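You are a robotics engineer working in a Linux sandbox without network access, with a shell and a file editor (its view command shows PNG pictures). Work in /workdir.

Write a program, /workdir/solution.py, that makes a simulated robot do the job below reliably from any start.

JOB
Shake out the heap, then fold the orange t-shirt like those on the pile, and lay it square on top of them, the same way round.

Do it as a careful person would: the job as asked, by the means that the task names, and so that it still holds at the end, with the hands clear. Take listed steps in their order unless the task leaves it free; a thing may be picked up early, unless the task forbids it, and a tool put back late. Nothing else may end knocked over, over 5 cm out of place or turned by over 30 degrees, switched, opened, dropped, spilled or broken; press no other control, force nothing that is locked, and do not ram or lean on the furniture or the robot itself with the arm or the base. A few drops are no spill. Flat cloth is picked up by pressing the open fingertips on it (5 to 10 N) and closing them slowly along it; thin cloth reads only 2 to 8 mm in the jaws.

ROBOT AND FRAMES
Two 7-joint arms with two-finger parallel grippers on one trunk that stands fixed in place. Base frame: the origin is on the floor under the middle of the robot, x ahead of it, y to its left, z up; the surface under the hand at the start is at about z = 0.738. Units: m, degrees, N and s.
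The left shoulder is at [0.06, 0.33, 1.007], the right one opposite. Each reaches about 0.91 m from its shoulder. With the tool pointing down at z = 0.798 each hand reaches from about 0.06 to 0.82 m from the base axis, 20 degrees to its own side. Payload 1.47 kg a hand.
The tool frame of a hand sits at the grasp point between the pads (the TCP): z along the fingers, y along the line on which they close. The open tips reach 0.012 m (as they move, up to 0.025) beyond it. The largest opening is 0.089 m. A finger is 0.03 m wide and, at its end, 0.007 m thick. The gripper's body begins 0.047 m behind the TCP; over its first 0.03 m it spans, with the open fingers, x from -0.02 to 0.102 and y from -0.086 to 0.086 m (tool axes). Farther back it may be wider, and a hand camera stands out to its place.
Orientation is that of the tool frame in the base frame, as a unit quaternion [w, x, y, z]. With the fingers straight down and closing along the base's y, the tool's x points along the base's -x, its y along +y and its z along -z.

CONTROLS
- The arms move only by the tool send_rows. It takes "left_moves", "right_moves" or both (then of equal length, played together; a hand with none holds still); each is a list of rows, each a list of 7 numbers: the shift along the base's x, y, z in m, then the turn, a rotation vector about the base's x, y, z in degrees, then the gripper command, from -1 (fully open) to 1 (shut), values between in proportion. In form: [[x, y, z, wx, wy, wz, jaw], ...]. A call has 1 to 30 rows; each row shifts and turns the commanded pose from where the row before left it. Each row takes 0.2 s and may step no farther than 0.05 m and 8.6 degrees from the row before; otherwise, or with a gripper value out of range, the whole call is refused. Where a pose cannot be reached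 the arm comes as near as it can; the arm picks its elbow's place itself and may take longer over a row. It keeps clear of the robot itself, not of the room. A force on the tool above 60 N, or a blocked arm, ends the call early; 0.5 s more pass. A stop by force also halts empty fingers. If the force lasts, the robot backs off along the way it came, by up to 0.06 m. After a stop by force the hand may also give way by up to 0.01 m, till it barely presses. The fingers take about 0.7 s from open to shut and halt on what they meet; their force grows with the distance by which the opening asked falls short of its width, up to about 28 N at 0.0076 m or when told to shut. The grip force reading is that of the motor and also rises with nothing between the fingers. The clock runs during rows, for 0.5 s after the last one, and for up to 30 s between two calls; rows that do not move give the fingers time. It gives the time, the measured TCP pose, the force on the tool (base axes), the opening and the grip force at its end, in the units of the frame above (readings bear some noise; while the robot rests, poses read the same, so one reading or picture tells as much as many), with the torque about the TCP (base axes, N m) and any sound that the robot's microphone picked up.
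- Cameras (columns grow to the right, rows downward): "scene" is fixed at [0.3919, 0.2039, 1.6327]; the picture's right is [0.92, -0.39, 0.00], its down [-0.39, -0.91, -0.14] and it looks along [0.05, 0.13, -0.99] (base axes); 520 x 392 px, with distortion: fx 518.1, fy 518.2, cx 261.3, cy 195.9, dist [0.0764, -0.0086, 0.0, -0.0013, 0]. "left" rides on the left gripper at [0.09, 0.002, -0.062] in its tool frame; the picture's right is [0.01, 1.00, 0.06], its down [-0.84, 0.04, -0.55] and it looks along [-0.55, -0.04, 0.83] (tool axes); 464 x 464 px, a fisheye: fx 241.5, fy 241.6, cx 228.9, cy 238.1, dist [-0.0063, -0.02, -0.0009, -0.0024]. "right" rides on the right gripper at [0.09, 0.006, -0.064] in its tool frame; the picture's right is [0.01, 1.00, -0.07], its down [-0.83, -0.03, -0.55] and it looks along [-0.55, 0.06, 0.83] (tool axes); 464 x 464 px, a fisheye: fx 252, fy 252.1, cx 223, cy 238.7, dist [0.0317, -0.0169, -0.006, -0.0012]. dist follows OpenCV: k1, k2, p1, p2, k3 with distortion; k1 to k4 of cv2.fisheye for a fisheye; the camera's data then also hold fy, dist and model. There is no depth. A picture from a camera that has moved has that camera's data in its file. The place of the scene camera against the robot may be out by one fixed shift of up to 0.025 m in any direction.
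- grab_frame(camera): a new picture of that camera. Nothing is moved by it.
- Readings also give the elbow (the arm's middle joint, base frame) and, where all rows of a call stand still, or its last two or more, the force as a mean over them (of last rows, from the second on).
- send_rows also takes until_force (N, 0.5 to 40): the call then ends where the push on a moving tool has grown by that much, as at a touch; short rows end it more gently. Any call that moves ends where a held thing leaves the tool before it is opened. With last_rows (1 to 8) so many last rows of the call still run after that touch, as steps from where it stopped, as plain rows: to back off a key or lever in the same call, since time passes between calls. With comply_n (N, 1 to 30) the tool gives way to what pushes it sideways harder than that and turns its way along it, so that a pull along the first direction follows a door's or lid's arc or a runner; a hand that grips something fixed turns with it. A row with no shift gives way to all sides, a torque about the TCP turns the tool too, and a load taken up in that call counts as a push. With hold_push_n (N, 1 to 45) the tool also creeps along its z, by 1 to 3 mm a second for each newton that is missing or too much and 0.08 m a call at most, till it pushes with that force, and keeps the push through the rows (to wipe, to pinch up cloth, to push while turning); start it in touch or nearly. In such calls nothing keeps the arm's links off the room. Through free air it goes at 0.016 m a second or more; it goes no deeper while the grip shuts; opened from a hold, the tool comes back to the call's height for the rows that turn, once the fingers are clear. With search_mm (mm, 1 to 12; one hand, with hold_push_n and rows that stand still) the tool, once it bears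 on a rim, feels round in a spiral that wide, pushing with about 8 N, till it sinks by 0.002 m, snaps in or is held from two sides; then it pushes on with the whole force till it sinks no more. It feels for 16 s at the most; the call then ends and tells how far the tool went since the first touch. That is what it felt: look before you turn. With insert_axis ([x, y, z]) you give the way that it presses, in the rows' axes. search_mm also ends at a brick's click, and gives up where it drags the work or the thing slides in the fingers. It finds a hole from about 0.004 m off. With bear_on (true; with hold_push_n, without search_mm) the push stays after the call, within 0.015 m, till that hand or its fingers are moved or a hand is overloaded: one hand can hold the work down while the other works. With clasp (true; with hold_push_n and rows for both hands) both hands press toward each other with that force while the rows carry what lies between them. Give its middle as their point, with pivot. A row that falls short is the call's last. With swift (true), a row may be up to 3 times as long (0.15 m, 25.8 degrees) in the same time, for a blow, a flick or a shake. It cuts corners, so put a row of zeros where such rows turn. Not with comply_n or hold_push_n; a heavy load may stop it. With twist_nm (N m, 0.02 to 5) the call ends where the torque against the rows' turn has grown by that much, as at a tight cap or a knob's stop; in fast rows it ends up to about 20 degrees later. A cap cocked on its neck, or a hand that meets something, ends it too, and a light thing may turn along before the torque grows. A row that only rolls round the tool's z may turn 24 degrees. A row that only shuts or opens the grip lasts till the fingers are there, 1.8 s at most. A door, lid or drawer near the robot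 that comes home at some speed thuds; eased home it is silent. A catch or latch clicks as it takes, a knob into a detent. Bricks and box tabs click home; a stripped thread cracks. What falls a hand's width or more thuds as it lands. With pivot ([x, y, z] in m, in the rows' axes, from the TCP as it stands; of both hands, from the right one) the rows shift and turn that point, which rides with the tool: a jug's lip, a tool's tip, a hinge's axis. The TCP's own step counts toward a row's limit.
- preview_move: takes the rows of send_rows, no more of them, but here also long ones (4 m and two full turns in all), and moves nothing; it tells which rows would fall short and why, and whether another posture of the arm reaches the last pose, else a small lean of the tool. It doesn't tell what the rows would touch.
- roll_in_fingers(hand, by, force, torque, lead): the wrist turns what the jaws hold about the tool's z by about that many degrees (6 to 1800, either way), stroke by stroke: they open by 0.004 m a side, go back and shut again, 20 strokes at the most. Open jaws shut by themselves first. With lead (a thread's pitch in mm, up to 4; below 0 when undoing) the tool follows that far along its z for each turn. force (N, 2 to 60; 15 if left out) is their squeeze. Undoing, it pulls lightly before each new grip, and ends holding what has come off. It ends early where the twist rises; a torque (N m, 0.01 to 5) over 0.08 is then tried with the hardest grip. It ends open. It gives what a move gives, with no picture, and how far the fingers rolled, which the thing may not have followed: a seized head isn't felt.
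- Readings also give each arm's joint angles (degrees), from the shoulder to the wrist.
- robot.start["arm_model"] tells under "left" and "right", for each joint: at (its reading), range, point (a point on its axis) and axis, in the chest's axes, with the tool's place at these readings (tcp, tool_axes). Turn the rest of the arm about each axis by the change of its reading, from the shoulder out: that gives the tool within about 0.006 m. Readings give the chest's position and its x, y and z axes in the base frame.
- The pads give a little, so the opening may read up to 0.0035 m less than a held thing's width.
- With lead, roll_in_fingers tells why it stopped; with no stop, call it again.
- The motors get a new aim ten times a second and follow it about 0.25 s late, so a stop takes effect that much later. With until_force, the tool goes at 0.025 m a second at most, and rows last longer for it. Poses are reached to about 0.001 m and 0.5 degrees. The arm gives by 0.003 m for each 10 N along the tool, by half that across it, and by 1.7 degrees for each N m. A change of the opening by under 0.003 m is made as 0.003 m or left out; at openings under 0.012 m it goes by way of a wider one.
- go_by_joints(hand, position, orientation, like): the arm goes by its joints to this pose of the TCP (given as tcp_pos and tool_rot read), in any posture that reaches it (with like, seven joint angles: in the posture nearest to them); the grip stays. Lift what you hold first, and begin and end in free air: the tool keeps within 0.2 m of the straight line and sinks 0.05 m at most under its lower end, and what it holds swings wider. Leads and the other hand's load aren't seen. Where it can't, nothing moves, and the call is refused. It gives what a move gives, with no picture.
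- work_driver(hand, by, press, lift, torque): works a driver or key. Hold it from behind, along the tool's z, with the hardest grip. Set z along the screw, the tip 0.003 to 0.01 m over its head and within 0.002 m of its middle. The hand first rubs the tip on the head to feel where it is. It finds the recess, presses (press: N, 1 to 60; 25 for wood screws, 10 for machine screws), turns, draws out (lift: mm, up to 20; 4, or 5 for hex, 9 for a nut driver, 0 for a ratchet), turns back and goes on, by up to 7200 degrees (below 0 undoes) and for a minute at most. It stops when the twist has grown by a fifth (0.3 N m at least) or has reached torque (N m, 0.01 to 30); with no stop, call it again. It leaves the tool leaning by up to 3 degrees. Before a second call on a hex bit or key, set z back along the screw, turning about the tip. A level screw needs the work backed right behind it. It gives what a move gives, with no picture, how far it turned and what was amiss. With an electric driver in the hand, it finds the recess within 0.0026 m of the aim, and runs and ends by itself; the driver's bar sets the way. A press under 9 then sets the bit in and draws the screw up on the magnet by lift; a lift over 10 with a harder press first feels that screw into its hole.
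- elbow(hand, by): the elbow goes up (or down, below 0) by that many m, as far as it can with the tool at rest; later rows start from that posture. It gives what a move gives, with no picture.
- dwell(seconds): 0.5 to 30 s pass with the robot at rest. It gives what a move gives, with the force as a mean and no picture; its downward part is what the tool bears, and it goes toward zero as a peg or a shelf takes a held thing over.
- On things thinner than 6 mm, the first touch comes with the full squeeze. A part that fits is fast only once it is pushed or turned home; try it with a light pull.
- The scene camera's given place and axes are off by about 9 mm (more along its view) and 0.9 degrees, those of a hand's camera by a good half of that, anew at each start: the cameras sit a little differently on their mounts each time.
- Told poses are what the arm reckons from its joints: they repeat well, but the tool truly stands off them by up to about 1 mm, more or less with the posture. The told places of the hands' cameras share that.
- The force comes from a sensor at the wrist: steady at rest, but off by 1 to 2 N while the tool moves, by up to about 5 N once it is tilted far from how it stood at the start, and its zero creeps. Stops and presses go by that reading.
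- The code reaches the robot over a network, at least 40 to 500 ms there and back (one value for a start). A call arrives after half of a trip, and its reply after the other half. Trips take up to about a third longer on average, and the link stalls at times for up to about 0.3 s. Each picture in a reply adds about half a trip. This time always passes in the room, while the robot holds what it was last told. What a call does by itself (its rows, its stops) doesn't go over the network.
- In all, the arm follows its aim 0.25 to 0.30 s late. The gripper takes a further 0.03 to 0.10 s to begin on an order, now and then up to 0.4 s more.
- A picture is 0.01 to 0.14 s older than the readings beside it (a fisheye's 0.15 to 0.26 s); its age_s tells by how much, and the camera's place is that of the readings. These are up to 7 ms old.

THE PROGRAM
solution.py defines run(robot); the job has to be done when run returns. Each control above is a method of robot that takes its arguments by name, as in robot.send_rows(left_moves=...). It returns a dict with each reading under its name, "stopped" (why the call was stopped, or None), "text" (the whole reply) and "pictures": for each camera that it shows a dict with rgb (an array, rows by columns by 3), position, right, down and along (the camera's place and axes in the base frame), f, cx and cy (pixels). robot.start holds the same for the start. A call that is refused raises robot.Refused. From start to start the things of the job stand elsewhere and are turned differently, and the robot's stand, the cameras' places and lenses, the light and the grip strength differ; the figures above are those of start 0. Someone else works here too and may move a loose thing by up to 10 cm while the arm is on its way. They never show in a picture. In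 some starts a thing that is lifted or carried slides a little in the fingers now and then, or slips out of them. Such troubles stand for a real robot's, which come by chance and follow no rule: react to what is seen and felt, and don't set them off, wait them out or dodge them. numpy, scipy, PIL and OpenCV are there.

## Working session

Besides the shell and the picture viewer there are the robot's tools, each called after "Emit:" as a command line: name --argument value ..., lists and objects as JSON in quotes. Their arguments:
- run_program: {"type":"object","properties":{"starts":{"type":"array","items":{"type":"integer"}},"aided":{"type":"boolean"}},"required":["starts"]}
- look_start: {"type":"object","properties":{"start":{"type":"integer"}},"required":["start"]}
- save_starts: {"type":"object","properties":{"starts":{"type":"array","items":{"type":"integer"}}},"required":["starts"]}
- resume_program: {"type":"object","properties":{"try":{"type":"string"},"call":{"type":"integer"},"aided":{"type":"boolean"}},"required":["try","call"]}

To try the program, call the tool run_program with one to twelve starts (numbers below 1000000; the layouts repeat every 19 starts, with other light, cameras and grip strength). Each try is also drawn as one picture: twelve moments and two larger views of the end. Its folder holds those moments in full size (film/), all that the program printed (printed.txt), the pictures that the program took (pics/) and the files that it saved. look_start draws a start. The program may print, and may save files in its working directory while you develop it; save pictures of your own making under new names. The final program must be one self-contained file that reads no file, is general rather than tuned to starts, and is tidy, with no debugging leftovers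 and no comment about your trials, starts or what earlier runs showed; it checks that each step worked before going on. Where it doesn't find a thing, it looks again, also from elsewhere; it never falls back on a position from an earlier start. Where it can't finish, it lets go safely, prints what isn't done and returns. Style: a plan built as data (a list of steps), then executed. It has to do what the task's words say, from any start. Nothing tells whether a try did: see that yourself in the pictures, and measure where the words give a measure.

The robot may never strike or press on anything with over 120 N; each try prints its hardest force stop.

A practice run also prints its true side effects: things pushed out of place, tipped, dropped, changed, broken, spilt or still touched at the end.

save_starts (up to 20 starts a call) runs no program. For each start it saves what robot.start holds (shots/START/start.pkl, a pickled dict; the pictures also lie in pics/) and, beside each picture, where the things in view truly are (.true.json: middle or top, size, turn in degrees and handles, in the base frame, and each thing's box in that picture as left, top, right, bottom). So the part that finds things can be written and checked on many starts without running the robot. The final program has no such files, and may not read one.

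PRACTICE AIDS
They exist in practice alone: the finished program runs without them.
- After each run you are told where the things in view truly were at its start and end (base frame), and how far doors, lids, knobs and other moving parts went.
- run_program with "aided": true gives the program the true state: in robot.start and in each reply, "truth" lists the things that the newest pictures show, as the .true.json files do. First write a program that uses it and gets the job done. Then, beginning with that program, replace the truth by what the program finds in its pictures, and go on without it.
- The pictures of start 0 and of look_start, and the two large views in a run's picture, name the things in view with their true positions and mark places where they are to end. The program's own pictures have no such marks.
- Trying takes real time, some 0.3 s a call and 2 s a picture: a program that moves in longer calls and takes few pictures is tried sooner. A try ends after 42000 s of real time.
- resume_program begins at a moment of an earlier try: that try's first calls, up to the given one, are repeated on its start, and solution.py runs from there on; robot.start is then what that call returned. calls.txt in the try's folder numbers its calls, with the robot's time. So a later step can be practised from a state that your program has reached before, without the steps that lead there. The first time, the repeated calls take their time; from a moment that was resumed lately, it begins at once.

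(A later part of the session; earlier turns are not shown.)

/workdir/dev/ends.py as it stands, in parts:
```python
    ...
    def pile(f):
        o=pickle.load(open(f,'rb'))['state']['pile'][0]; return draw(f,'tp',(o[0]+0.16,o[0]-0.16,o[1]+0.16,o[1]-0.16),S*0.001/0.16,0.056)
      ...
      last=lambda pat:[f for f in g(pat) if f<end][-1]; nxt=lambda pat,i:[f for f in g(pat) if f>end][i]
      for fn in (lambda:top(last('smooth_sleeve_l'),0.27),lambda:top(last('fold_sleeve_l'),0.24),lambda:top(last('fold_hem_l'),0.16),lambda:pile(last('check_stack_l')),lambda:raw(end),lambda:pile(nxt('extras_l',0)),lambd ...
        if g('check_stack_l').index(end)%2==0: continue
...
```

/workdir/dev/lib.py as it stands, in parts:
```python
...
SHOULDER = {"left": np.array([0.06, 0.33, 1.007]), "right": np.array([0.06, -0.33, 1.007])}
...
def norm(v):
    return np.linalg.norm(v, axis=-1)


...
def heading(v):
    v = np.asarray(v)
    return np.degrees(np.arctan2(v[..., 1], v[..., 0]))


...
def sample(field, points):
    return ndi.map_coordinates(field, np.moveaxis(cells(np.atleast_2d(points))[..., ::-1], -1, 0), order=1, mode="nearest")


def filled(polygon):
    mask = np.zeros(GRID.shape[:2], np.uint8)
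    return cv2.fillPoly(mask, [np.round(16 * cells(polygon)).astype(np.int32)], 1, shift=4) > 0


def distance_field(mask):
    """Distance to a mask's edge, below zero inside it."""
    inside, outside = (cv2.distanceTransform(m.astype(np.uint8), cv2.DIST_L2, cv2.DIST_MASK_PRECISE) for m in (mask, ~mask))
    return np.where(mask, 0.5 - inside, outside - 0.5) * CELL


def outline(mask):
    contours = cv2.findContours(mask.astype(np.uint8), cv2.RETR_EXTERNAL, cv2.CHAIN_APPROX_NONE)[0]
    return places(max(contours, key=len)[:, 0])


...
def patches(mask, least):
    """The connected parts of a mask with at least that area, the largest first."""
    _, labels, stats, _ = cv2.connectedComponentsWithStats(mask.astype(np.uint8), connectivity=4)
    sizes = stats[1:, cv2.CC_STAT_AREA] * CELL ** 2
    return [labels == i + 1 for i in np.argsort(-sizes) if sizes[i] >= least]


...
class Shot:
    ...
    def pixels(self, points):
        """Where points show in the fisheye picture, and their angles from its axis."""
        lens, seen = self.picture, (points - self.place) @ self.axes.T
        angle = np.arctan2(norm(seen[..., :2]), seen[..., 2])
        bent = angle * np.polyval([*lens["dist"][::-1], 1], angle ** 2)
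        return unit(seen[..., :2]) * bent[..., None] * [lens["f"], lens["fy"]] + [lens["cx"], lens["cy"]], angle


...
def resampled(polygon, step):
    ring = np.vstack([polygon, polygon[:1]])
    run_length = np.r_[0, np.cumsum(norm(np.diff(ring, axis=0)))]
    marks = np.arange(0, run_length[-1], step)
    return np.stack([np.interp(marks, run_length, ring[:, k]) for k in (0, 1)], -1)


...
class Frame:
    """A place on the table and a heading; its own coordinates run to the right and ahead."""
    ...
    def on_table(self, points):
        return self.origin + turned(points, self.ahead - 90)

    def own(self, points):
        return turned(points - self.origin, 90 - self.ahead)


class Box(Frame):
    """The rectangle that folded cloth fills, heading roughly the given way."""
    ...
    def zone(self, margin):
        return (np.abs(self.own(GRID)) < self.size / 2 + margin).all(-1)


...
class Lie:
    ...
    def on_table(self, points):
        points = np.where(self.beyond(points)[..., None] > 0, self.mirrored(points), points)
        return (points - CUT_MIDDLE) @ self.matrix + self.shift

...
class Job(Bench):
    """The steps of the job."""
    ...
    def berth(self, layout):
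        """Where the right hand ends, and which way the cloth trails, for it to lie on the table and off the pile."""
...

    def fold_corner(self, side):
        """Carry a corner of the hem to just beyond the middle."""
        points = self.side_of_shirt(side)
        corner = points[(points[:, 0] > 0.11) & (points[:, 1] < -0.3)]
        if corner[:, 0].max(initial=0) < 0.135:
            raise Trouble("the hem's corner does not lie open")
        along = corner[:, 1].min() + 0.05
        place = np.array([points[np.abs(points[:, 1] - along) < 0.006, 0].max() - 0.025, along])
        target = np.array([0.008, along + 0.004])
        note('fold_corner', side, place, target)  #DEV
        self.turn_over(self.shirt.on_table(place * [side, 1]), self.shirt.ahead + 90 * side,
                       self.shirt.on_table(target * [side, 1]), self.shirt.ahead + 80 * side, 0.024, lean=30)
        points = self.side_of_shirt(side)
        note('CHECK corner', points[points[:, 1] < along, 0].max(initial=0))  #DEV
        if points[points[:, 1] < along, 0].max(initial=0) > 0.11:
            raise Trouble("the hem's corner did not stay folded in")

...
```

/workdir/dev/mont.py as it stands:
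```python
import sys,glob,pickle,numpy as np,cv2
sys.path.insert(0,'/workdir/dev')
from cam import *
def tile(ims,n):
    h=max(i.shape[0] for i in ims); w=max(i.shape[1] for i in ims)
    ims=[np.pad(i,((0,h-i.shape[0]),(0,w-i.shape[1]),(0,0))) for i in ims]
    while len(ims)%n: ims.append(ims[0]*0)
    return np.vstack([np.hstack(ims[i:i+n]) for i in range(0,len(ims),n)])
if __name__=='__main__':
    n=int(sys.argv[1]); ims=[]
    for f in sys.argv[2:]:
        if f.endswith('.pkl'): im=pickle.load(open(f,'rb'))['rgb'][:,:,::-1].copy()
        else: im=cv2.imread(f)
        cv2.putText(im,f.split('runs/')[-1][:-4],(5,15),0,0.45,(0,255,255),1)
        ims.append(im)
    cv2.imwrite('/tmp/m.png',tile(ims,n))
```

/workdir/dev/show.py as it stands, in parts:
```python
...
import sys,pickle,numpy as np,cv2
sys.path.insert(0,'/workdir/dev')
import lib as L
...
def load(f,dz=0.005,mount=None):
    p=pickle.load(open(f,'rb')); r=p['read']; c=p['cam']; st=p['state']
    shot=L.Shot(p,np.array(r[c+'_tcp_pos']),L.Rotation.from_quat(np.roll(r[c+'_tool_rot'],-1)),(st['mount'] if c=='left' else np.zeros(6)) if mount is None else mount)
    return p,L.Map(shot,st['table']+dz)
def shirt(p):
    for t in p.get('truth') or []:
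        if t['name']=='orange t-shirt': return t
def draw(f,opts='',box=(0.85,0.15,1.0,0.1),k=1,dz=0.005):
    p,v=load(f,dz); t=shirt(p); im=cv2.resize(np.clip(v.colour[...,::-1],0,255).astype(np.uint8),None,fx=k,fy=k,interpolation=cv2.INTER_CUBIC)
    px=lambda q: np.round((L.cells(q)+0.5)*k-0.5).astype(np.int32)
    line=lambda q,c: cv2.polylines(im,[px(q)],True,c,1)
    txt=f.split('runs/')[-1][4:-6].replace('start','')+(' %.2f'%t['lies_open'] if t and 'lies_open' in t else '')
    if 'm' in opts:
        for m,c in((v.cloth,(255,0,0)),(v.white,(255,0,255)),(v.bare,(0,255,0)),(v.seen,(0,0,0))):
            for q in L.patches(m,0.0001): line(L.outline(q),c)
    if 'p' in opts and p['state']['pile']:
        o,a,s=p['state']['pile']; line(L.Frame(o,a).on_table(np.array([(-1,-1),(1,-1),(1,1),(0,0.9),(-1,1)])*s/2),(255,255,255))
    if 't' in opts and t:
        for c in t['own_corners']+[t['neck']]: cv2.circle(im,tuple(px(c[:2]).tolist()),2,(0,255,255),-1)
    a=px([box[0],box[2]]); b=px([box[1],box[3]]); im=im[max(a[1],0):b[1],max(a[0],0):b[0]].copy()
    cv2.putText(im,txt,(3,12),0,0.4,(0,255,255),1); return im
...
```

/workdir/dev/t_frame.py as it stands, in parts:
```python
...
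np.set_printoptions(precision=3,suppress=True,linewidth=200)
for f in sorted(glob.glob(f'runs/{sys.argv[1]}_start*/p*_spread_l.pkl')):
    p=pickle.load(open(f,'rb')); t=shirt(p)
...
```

View /tmp/m.png

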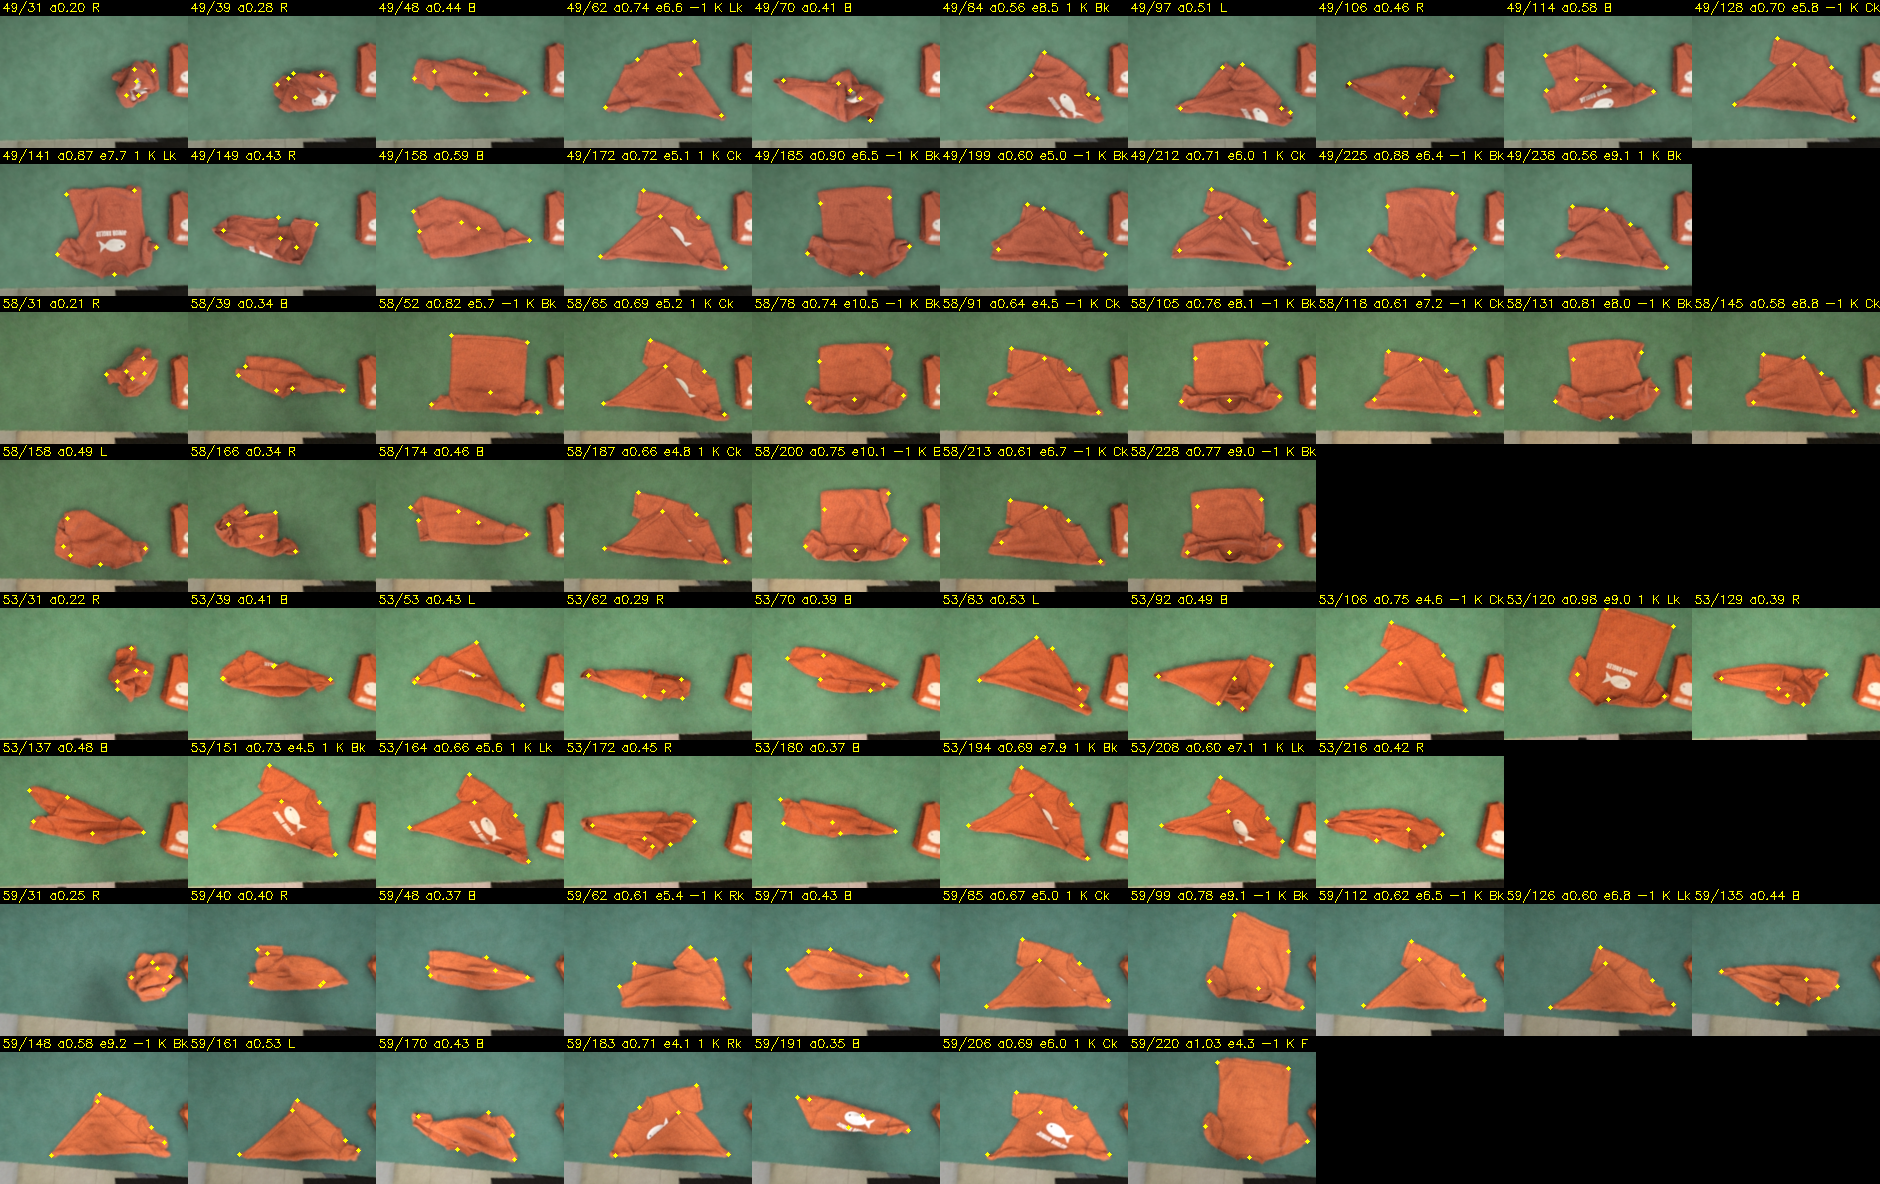

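```bash
cd /workdir && for n in 49 53 57 59 52 56; do echo $n $(grep -E "^(two_grips|ACT|length)" runs/012_start$n/log.txt | awk '/^two/{printf "(%.2f %.2f %s %d) ",$2,$3,substr($4,1,1),$5} /^ACT/{printf "%s | ",$2} /^len/{printf "%.2f ",$2}'); done; cat > dev/t_berth.py <<'E'
import sys,glob,pickle,numpy as np
sys.path.insert(0,'/workdir/dev')
from show import *
np.set_printoptions(precision=3,suppress=True,linewidth=220)
seen={}
for d in sorted(glob.glob('runs/01[012]_start*')): seen[int(d.split('start')[1])%19]=d
for k,d in sorted(seen.items()):
    st=pickle.load(open(sorted(glob.glob(d+'/p*_spread_l.pkl'))[0],'rb'))['state']
    p,v=load(sorted(glob.glob(d+'/p*_find_table_l.pkl'))[0],0); j=L.Job.__new__(L.Job)
    j.room=-L.distance_field(L.filled(cv2.convexHull(L.outline(L.patches(v.bare,0)[0]).astype(np.float32))[:,0]))
    j.pile=L.Box.__new__(L.Box); j.pile.origin,j.pile.ahead,j.pile.size=st['pile']; off=L.distance_field(j.pile.zone(0)); o=[]
    for lay in (L.DOUBLED,L.SPREAD):
        b=j.berth(lay); pts=b.on_table(L.resampled(lay['shape'],0.01)); tr=np.arange(0.2,0.5,0.005)
        far=tr[L.norm(b.on_table(np.c_[0*tr,tr])-L.SHOULDER['right'][:2])<0.86].max()
        o+=['|',b.origin,int(b.ahead),'room %.3f pile %.3f next %.3f far %.2f'%(L.sample(j.room,pts).min(),L.sample(off,pts).min(),L.norm(b.on_table(lay['next'])-L.SHOULDER['right'][:2]),far)]
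    print(k,j.pile.origin.round(2),'edge %.2f'%(0.35-L.sample(j.room,(0.35,0.45))[0]),*o)
E
python dev/t_berth.py
```

```text
49 R | 0.28 (0.19 0.23 T 85) R | 0.50 (0.26 0.29 T 81) B | (-0.27 -0.13 F -51) (-0.47 -0.29 F -97) Lk | 0.47 (0.20 0.29 T 80) B | (0.27 0.32 T 92) Bk | L | 0.47 (0.29 0.31 F 94) R | 0.50 (0.23 0.28 T 71) B | (0.11 0.20 T 41) Ck | (-0.35 -0.18 F -50) Lk | 0.44 (0.26 0.29 F 92) R | 0.51 (0.25 0.30 T 76) B | (0.11 0.20 T 43) Ck | (0.14 0.19 T 51) Bk | (0.26 0.26 T 84) Bk | (0.10 0.20 T 40) Ck | (0.18 0.21 T 59) Bk | (0.22 0.22 T 82) Bk |
53 R | 0.48 (0.26 0.30 T 85) B | L | 0.47 (0.21 0.25 F 83) R | 0.49 (0.24 0.31 T 76) B | L | 0.50 (0.32 0.39 T 95) B | (0.08 0.17 T 37) Ck | (-0.24 -0.09 F -107) (-0.38 -0.21 F -64) Lk | 0.48 (0.28 0.30 F 91) R | 0.52 (0.22 0.26 T 69) B | (0.06 0.16 T 32) (0.21 0.28 T 79) Bk | (0.05 0.16 T 27) (0.22 0.26 T 80) Lk | 0.48 (0.27 0.30 F 92) R | 0.51 (0.23 0.29 T 75) B | (0.06 0.16 T 32) (0.22 0.28 T 81) Bk | (0.25 0.29 T 82) Lk | 0.50 (0.23 0.26 F 84) R |
57 R | 0.43 (0.23 0.26 T 74) R | 0.47 (0.25 0.26 T 77) B | L | 0.47 (0.29 0.37 T 89) B | (0.34 0.36 T 102) Bk | (0.12 0.20 T 46) Ck | (-0.36 -0.19 F -61) Lk | 0.46 (0.13 0.17 T 68) B | (0.27 0.27 T 90) Bk | L | 0.47 (0.30 0.32 T 94) B | (0.28 0.30 F 134) Rk | 0.51 (0.25 0.26 T 74) B | (0.11 0.20 T 42) Ck |
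59 R | 0.43 (0.26 0.28 T 86) R | 0.47 (0.25 0.27 T 75) B | Rk | 0.52 (0.29 0.29 T 86) B | (0.13 0.20 T 48) Ck | (0.16 0.22 T 34) Bk | (0.26 0.26 T 92) Bk | (0.25 0.25 T 91) Lk | 0.51 (0.28 0.32 T 87) B | (0.29 0.29 T 97) Bk | L | 0.48 (0.14 0.18 T 68) B | (0.28 0.31 F 131) Rk | 0.50 (0.25 0.26 T 74) B | (0.15 0.20 T 55) Ck |
52 R | 0.48 (0.27 0.28 T 81) B | (0.34 0.37 T 104) Bk | (0.14 0.20 T 49) Ck | (0.21 0.21 T 46) Bk | (0.13 0.20 T 47) Ck | R | 0.31 (0.17 0.23 T 68) R | 0.42 (0.24 0.27 T 79) R | 0.51 (0.25 0.28 T 74) B | (0.13 0.20 T 48) Ck | (-0.27 -0.10 F -94) (-0.28 -0.11 F -45) Lk | 0.47 (0.27 0.28 T 87) B |
56 R | 0.51 (0.25 0.26 T 72) B | (0.13 0.20 T 48) Ck | R | 0.49 (0.24 0.26 T 74) B | (0.34 0.30 T 113) Bk | L | 0.45 (0.17 0.19 T 73) R | 0.49 (0.26 0.28 T 83) B | (0.35 0.37 T 105) Bk | (0.15 0.20 T 54) Ck | (-0.28 -0.10 F -91) (-0.31 -0.14 F -49) Lk | 0.48 (0.28 0.35 T 92) B | (0.14 0.20 T 54) Ck |
0 [0.48 0.07] edge 0.26 | [0.31 0.27] -5 room 0.020 pile 0.113 next 0.759 far 0.40 | [0.34 0.27] -10 room 0.025 pile 0.031 next 0.740 far 0.40
1 [0.44 0.14] edge 0.22 | [0.31 0.27] -5 room 0.061 pile 0.032 next 0.759 far 0.40 | [0.32 0.36] 0 room 0.017 pile 0.025 next 0.813 far 0.25
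2 [0.44 0.08] edge 0.22 | [0.31 0.25] 0 room 0.027 pile 0.070 next 0.748 far 0.38 | [0.31 0.28] -5 room 0.024 pile 0.034 next 0.736 far 0.39
3 [0.4  0.03] edge 0.19 | [0.31 0.25] 0 room 0.089 pile 0.111 next 0.748 far 0.38 | [0.31 0.25] 0 room 0.039 pile 0.025 next 0.706 far 0.38
4 [0.41 0.06] edge 0.18 | [0.31 0.25] 0 room 0.082 pile 0.099 next 0.748 far 0.38 | [0.31 0.28] -5 room 0.058 pile 0.031 next 0.736 far 0.39
5 [ 0.4 -0. ] edge 0.22 | [0.31 0.25] 0 room 0.035 pile 0.147 next 0.748 far 0.38 | [0.32 0.24] 0 room 0.021 pile 0.049 next 0.700 far 0.38
6 [0.58 0.03] edge 0.28 | [0.35 0.24] -5 room 0.017 pile 0.106 next 0.754 far 0.38 | [0.34 0.31] -15 room 0.011 pile 0.059 next 0.778 far 0.41
7 [ 0.47 -0.  ] edge 0.19 | [0.31 0.25] 0 room 0.081 pile 0.160 next 0.748 far 0.38 | [0.31 0.25] 0 room 0.035 pile 0.060 next 0.706 far 0.38
8 [0.49 0.04] edge 0.20 | [0.31 0.25] 0 room 0.069 pile 0.104 next 0.748 far 0.38 | [0.31 0.27] -5 room 0.034 pile 0.037 next 0.727 far 0.40
9 [0.44 0.03] edge 0.23 | [0.32 0.24] 0 room 0.022 pile 0.086 next 0.744 far 0.38 | [0.31 0.3 ] -10 room 0.019 pile 0.048 next 0.756 far 0.41
10 [0.39 0.07] edge 0.23 | [0.31 0.25] 0 room 0.022 pile 0.083 next 0.748 far 0.38 | [0.31 0.3 ] -10 room 0.019 pile 0.046 next 0.756 far 0.41
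11 [0.5  0.15] edge 0.21 | [0.31 0.28] -5 room 0.067 pile 0.034 next 0.767 far 0.39 | [0.31 0.35] 0 room 0.019 pile 0.024 next 0.800 far 0.28
12 [0.54 0.02] edge 0.26 | [0.33 0.26] -5 room 0.021 pile 0.169 next 0.760 far 0.39 | [0.35 0.24] -5 room 0.016 pile 0.064 next 0.714 far 0.38
13 [ 0.43 -0.01] edge 0.21 | [0.31 0.25] 0 room 0.054 pile 0.142 next 0.748 far 0.38 | [0.31 0.25] 0 room 0.019 pile 0.048 next 0.706 far 0.38
14 [0.42 0.07] edge 0.20 | [0.31 0.25] 0 room 0.073 pile 0.092 next 0.748 far 0.38 | [0.31 0.27] -5 room 0.041 pile 0.029 next 0.727 far 0.40
15 [0.41 0.17] edge 0.20 | [0.31 0.33] -15 room 0.073 pile 0.033 next 0.795 far 0.43 | [0.31 0.35] -15 room 0.062 pile -0.026 next 0.804 far 0.40
16 [0.52 0.04] edge 0.23 | [0.31 0.25] 0 room 0.029 pile 0.153 next 0.748 far 0.38 | [0.33 0.26] -5 room 0.024 pile 0.068 next 0.725 far 0.39
17 [0.5  0.13] edge 0.23 | [0.31 0.25] 0 room 0.039 pile 0.040 next 0.748 far 0.38 | [0.31 0.34] -15 room 0.033 pile 0.030 next 0.795 far 0.41
18 [ 0.47 -0.02] edge 0.24 | [0.31 0.25] 0 room 0.015 pile 0.160 next 0.748 far 0.38 | [0.33 0.26] -5 room 0.020 pile 0.065 next 0.725 far 0.39
```

```bash
cd /workdir && cat > dev/steps.py <<'E'
"""steps.py k RUN_startN...: flat, after each fold"""
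import sys,glob,re,numpy as np,cv2
sys.path.insert(0,'/workdir/dev')
from show import *
k=float(sys.argv[1]); rows=[]
for n in sys.argv[2:]:
    d='runs/'+n.replace('/','_start'); g=lambda pat: sorted(glob.glob(f'{d}/p*_{pat}_l.pkl')); end=g('fold_hem')[1]; b=lambda pat:[f for f in g(pat) if f<=end]
    fs=[b('fold_corner')[-4],b('fold_sleeve')[-6],b('fold_sleeve')[-4],b('fold_sleeve')[-3],b('fold_sleeve')[-1],end]
    p,v=load(fs[0]); t=shirt(p); neck=np.array(t['neck'][:2]); F=L.Frame(neck,L.heading(neck-np.array(t['own_corners'])[:2,:2].mean(0)))
    for i,f in enumerate(fs):
        p,v=load(f,0.01); t=shirt(p); x0,x1=[(0.27,-0.27),(0.26,-0.05),(0.13,-0.12),(0.13,-0.26),(0.125,-0.125),(0.125,-0.125)][i]
        X,Y=np.meshgrid(np.arange(x0,x1,-0.001/k),np.arange(-0.44,0.04,0.001/k)); P=F.on_table(np.dstack([X,Y]))
        px=v.shot.pixels(np.dstack([P,np.full(X.shape,v.z)]))[0]; im=cv2.remap(p['rgb'][...,::-1].copy(),px.astype(np.float32),None,cv2.INTER_CUBIC)
        for j,c in enumerate(t['own_corners']+[t['neck']]):
            q=F.own(np.array(c[:2])); cv2.circle(im,(int((x0-q[0])*1000*k),int((q[1]+0.44)*1000*k)),2,[(0,255,255),(255,255,0)][j%2],-1)
        cv2.putText(im,(n if i==0 else '')+' %d'%(1000*(t['top_z']-p['state']['table'])),(2,11),0,0.4,(0,255,255),1); rows.append(im)
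R=[np.hstack(rows[i:i+6]) for i in range(0,len(rows),6)]; R+=[R[0]*0]*(len(R)%2)
cv2.imwrite('/tmp/m.png',np.vstack([np.hstack(R[i:i+2]) for i in range(0,len(R),2)]))
E
python dev/steps.py 0.54 012/48 012/51 012/52 012/54 012/56 012/59 012/55 012/57 011/40 011/42
```

```text
(no output)
```

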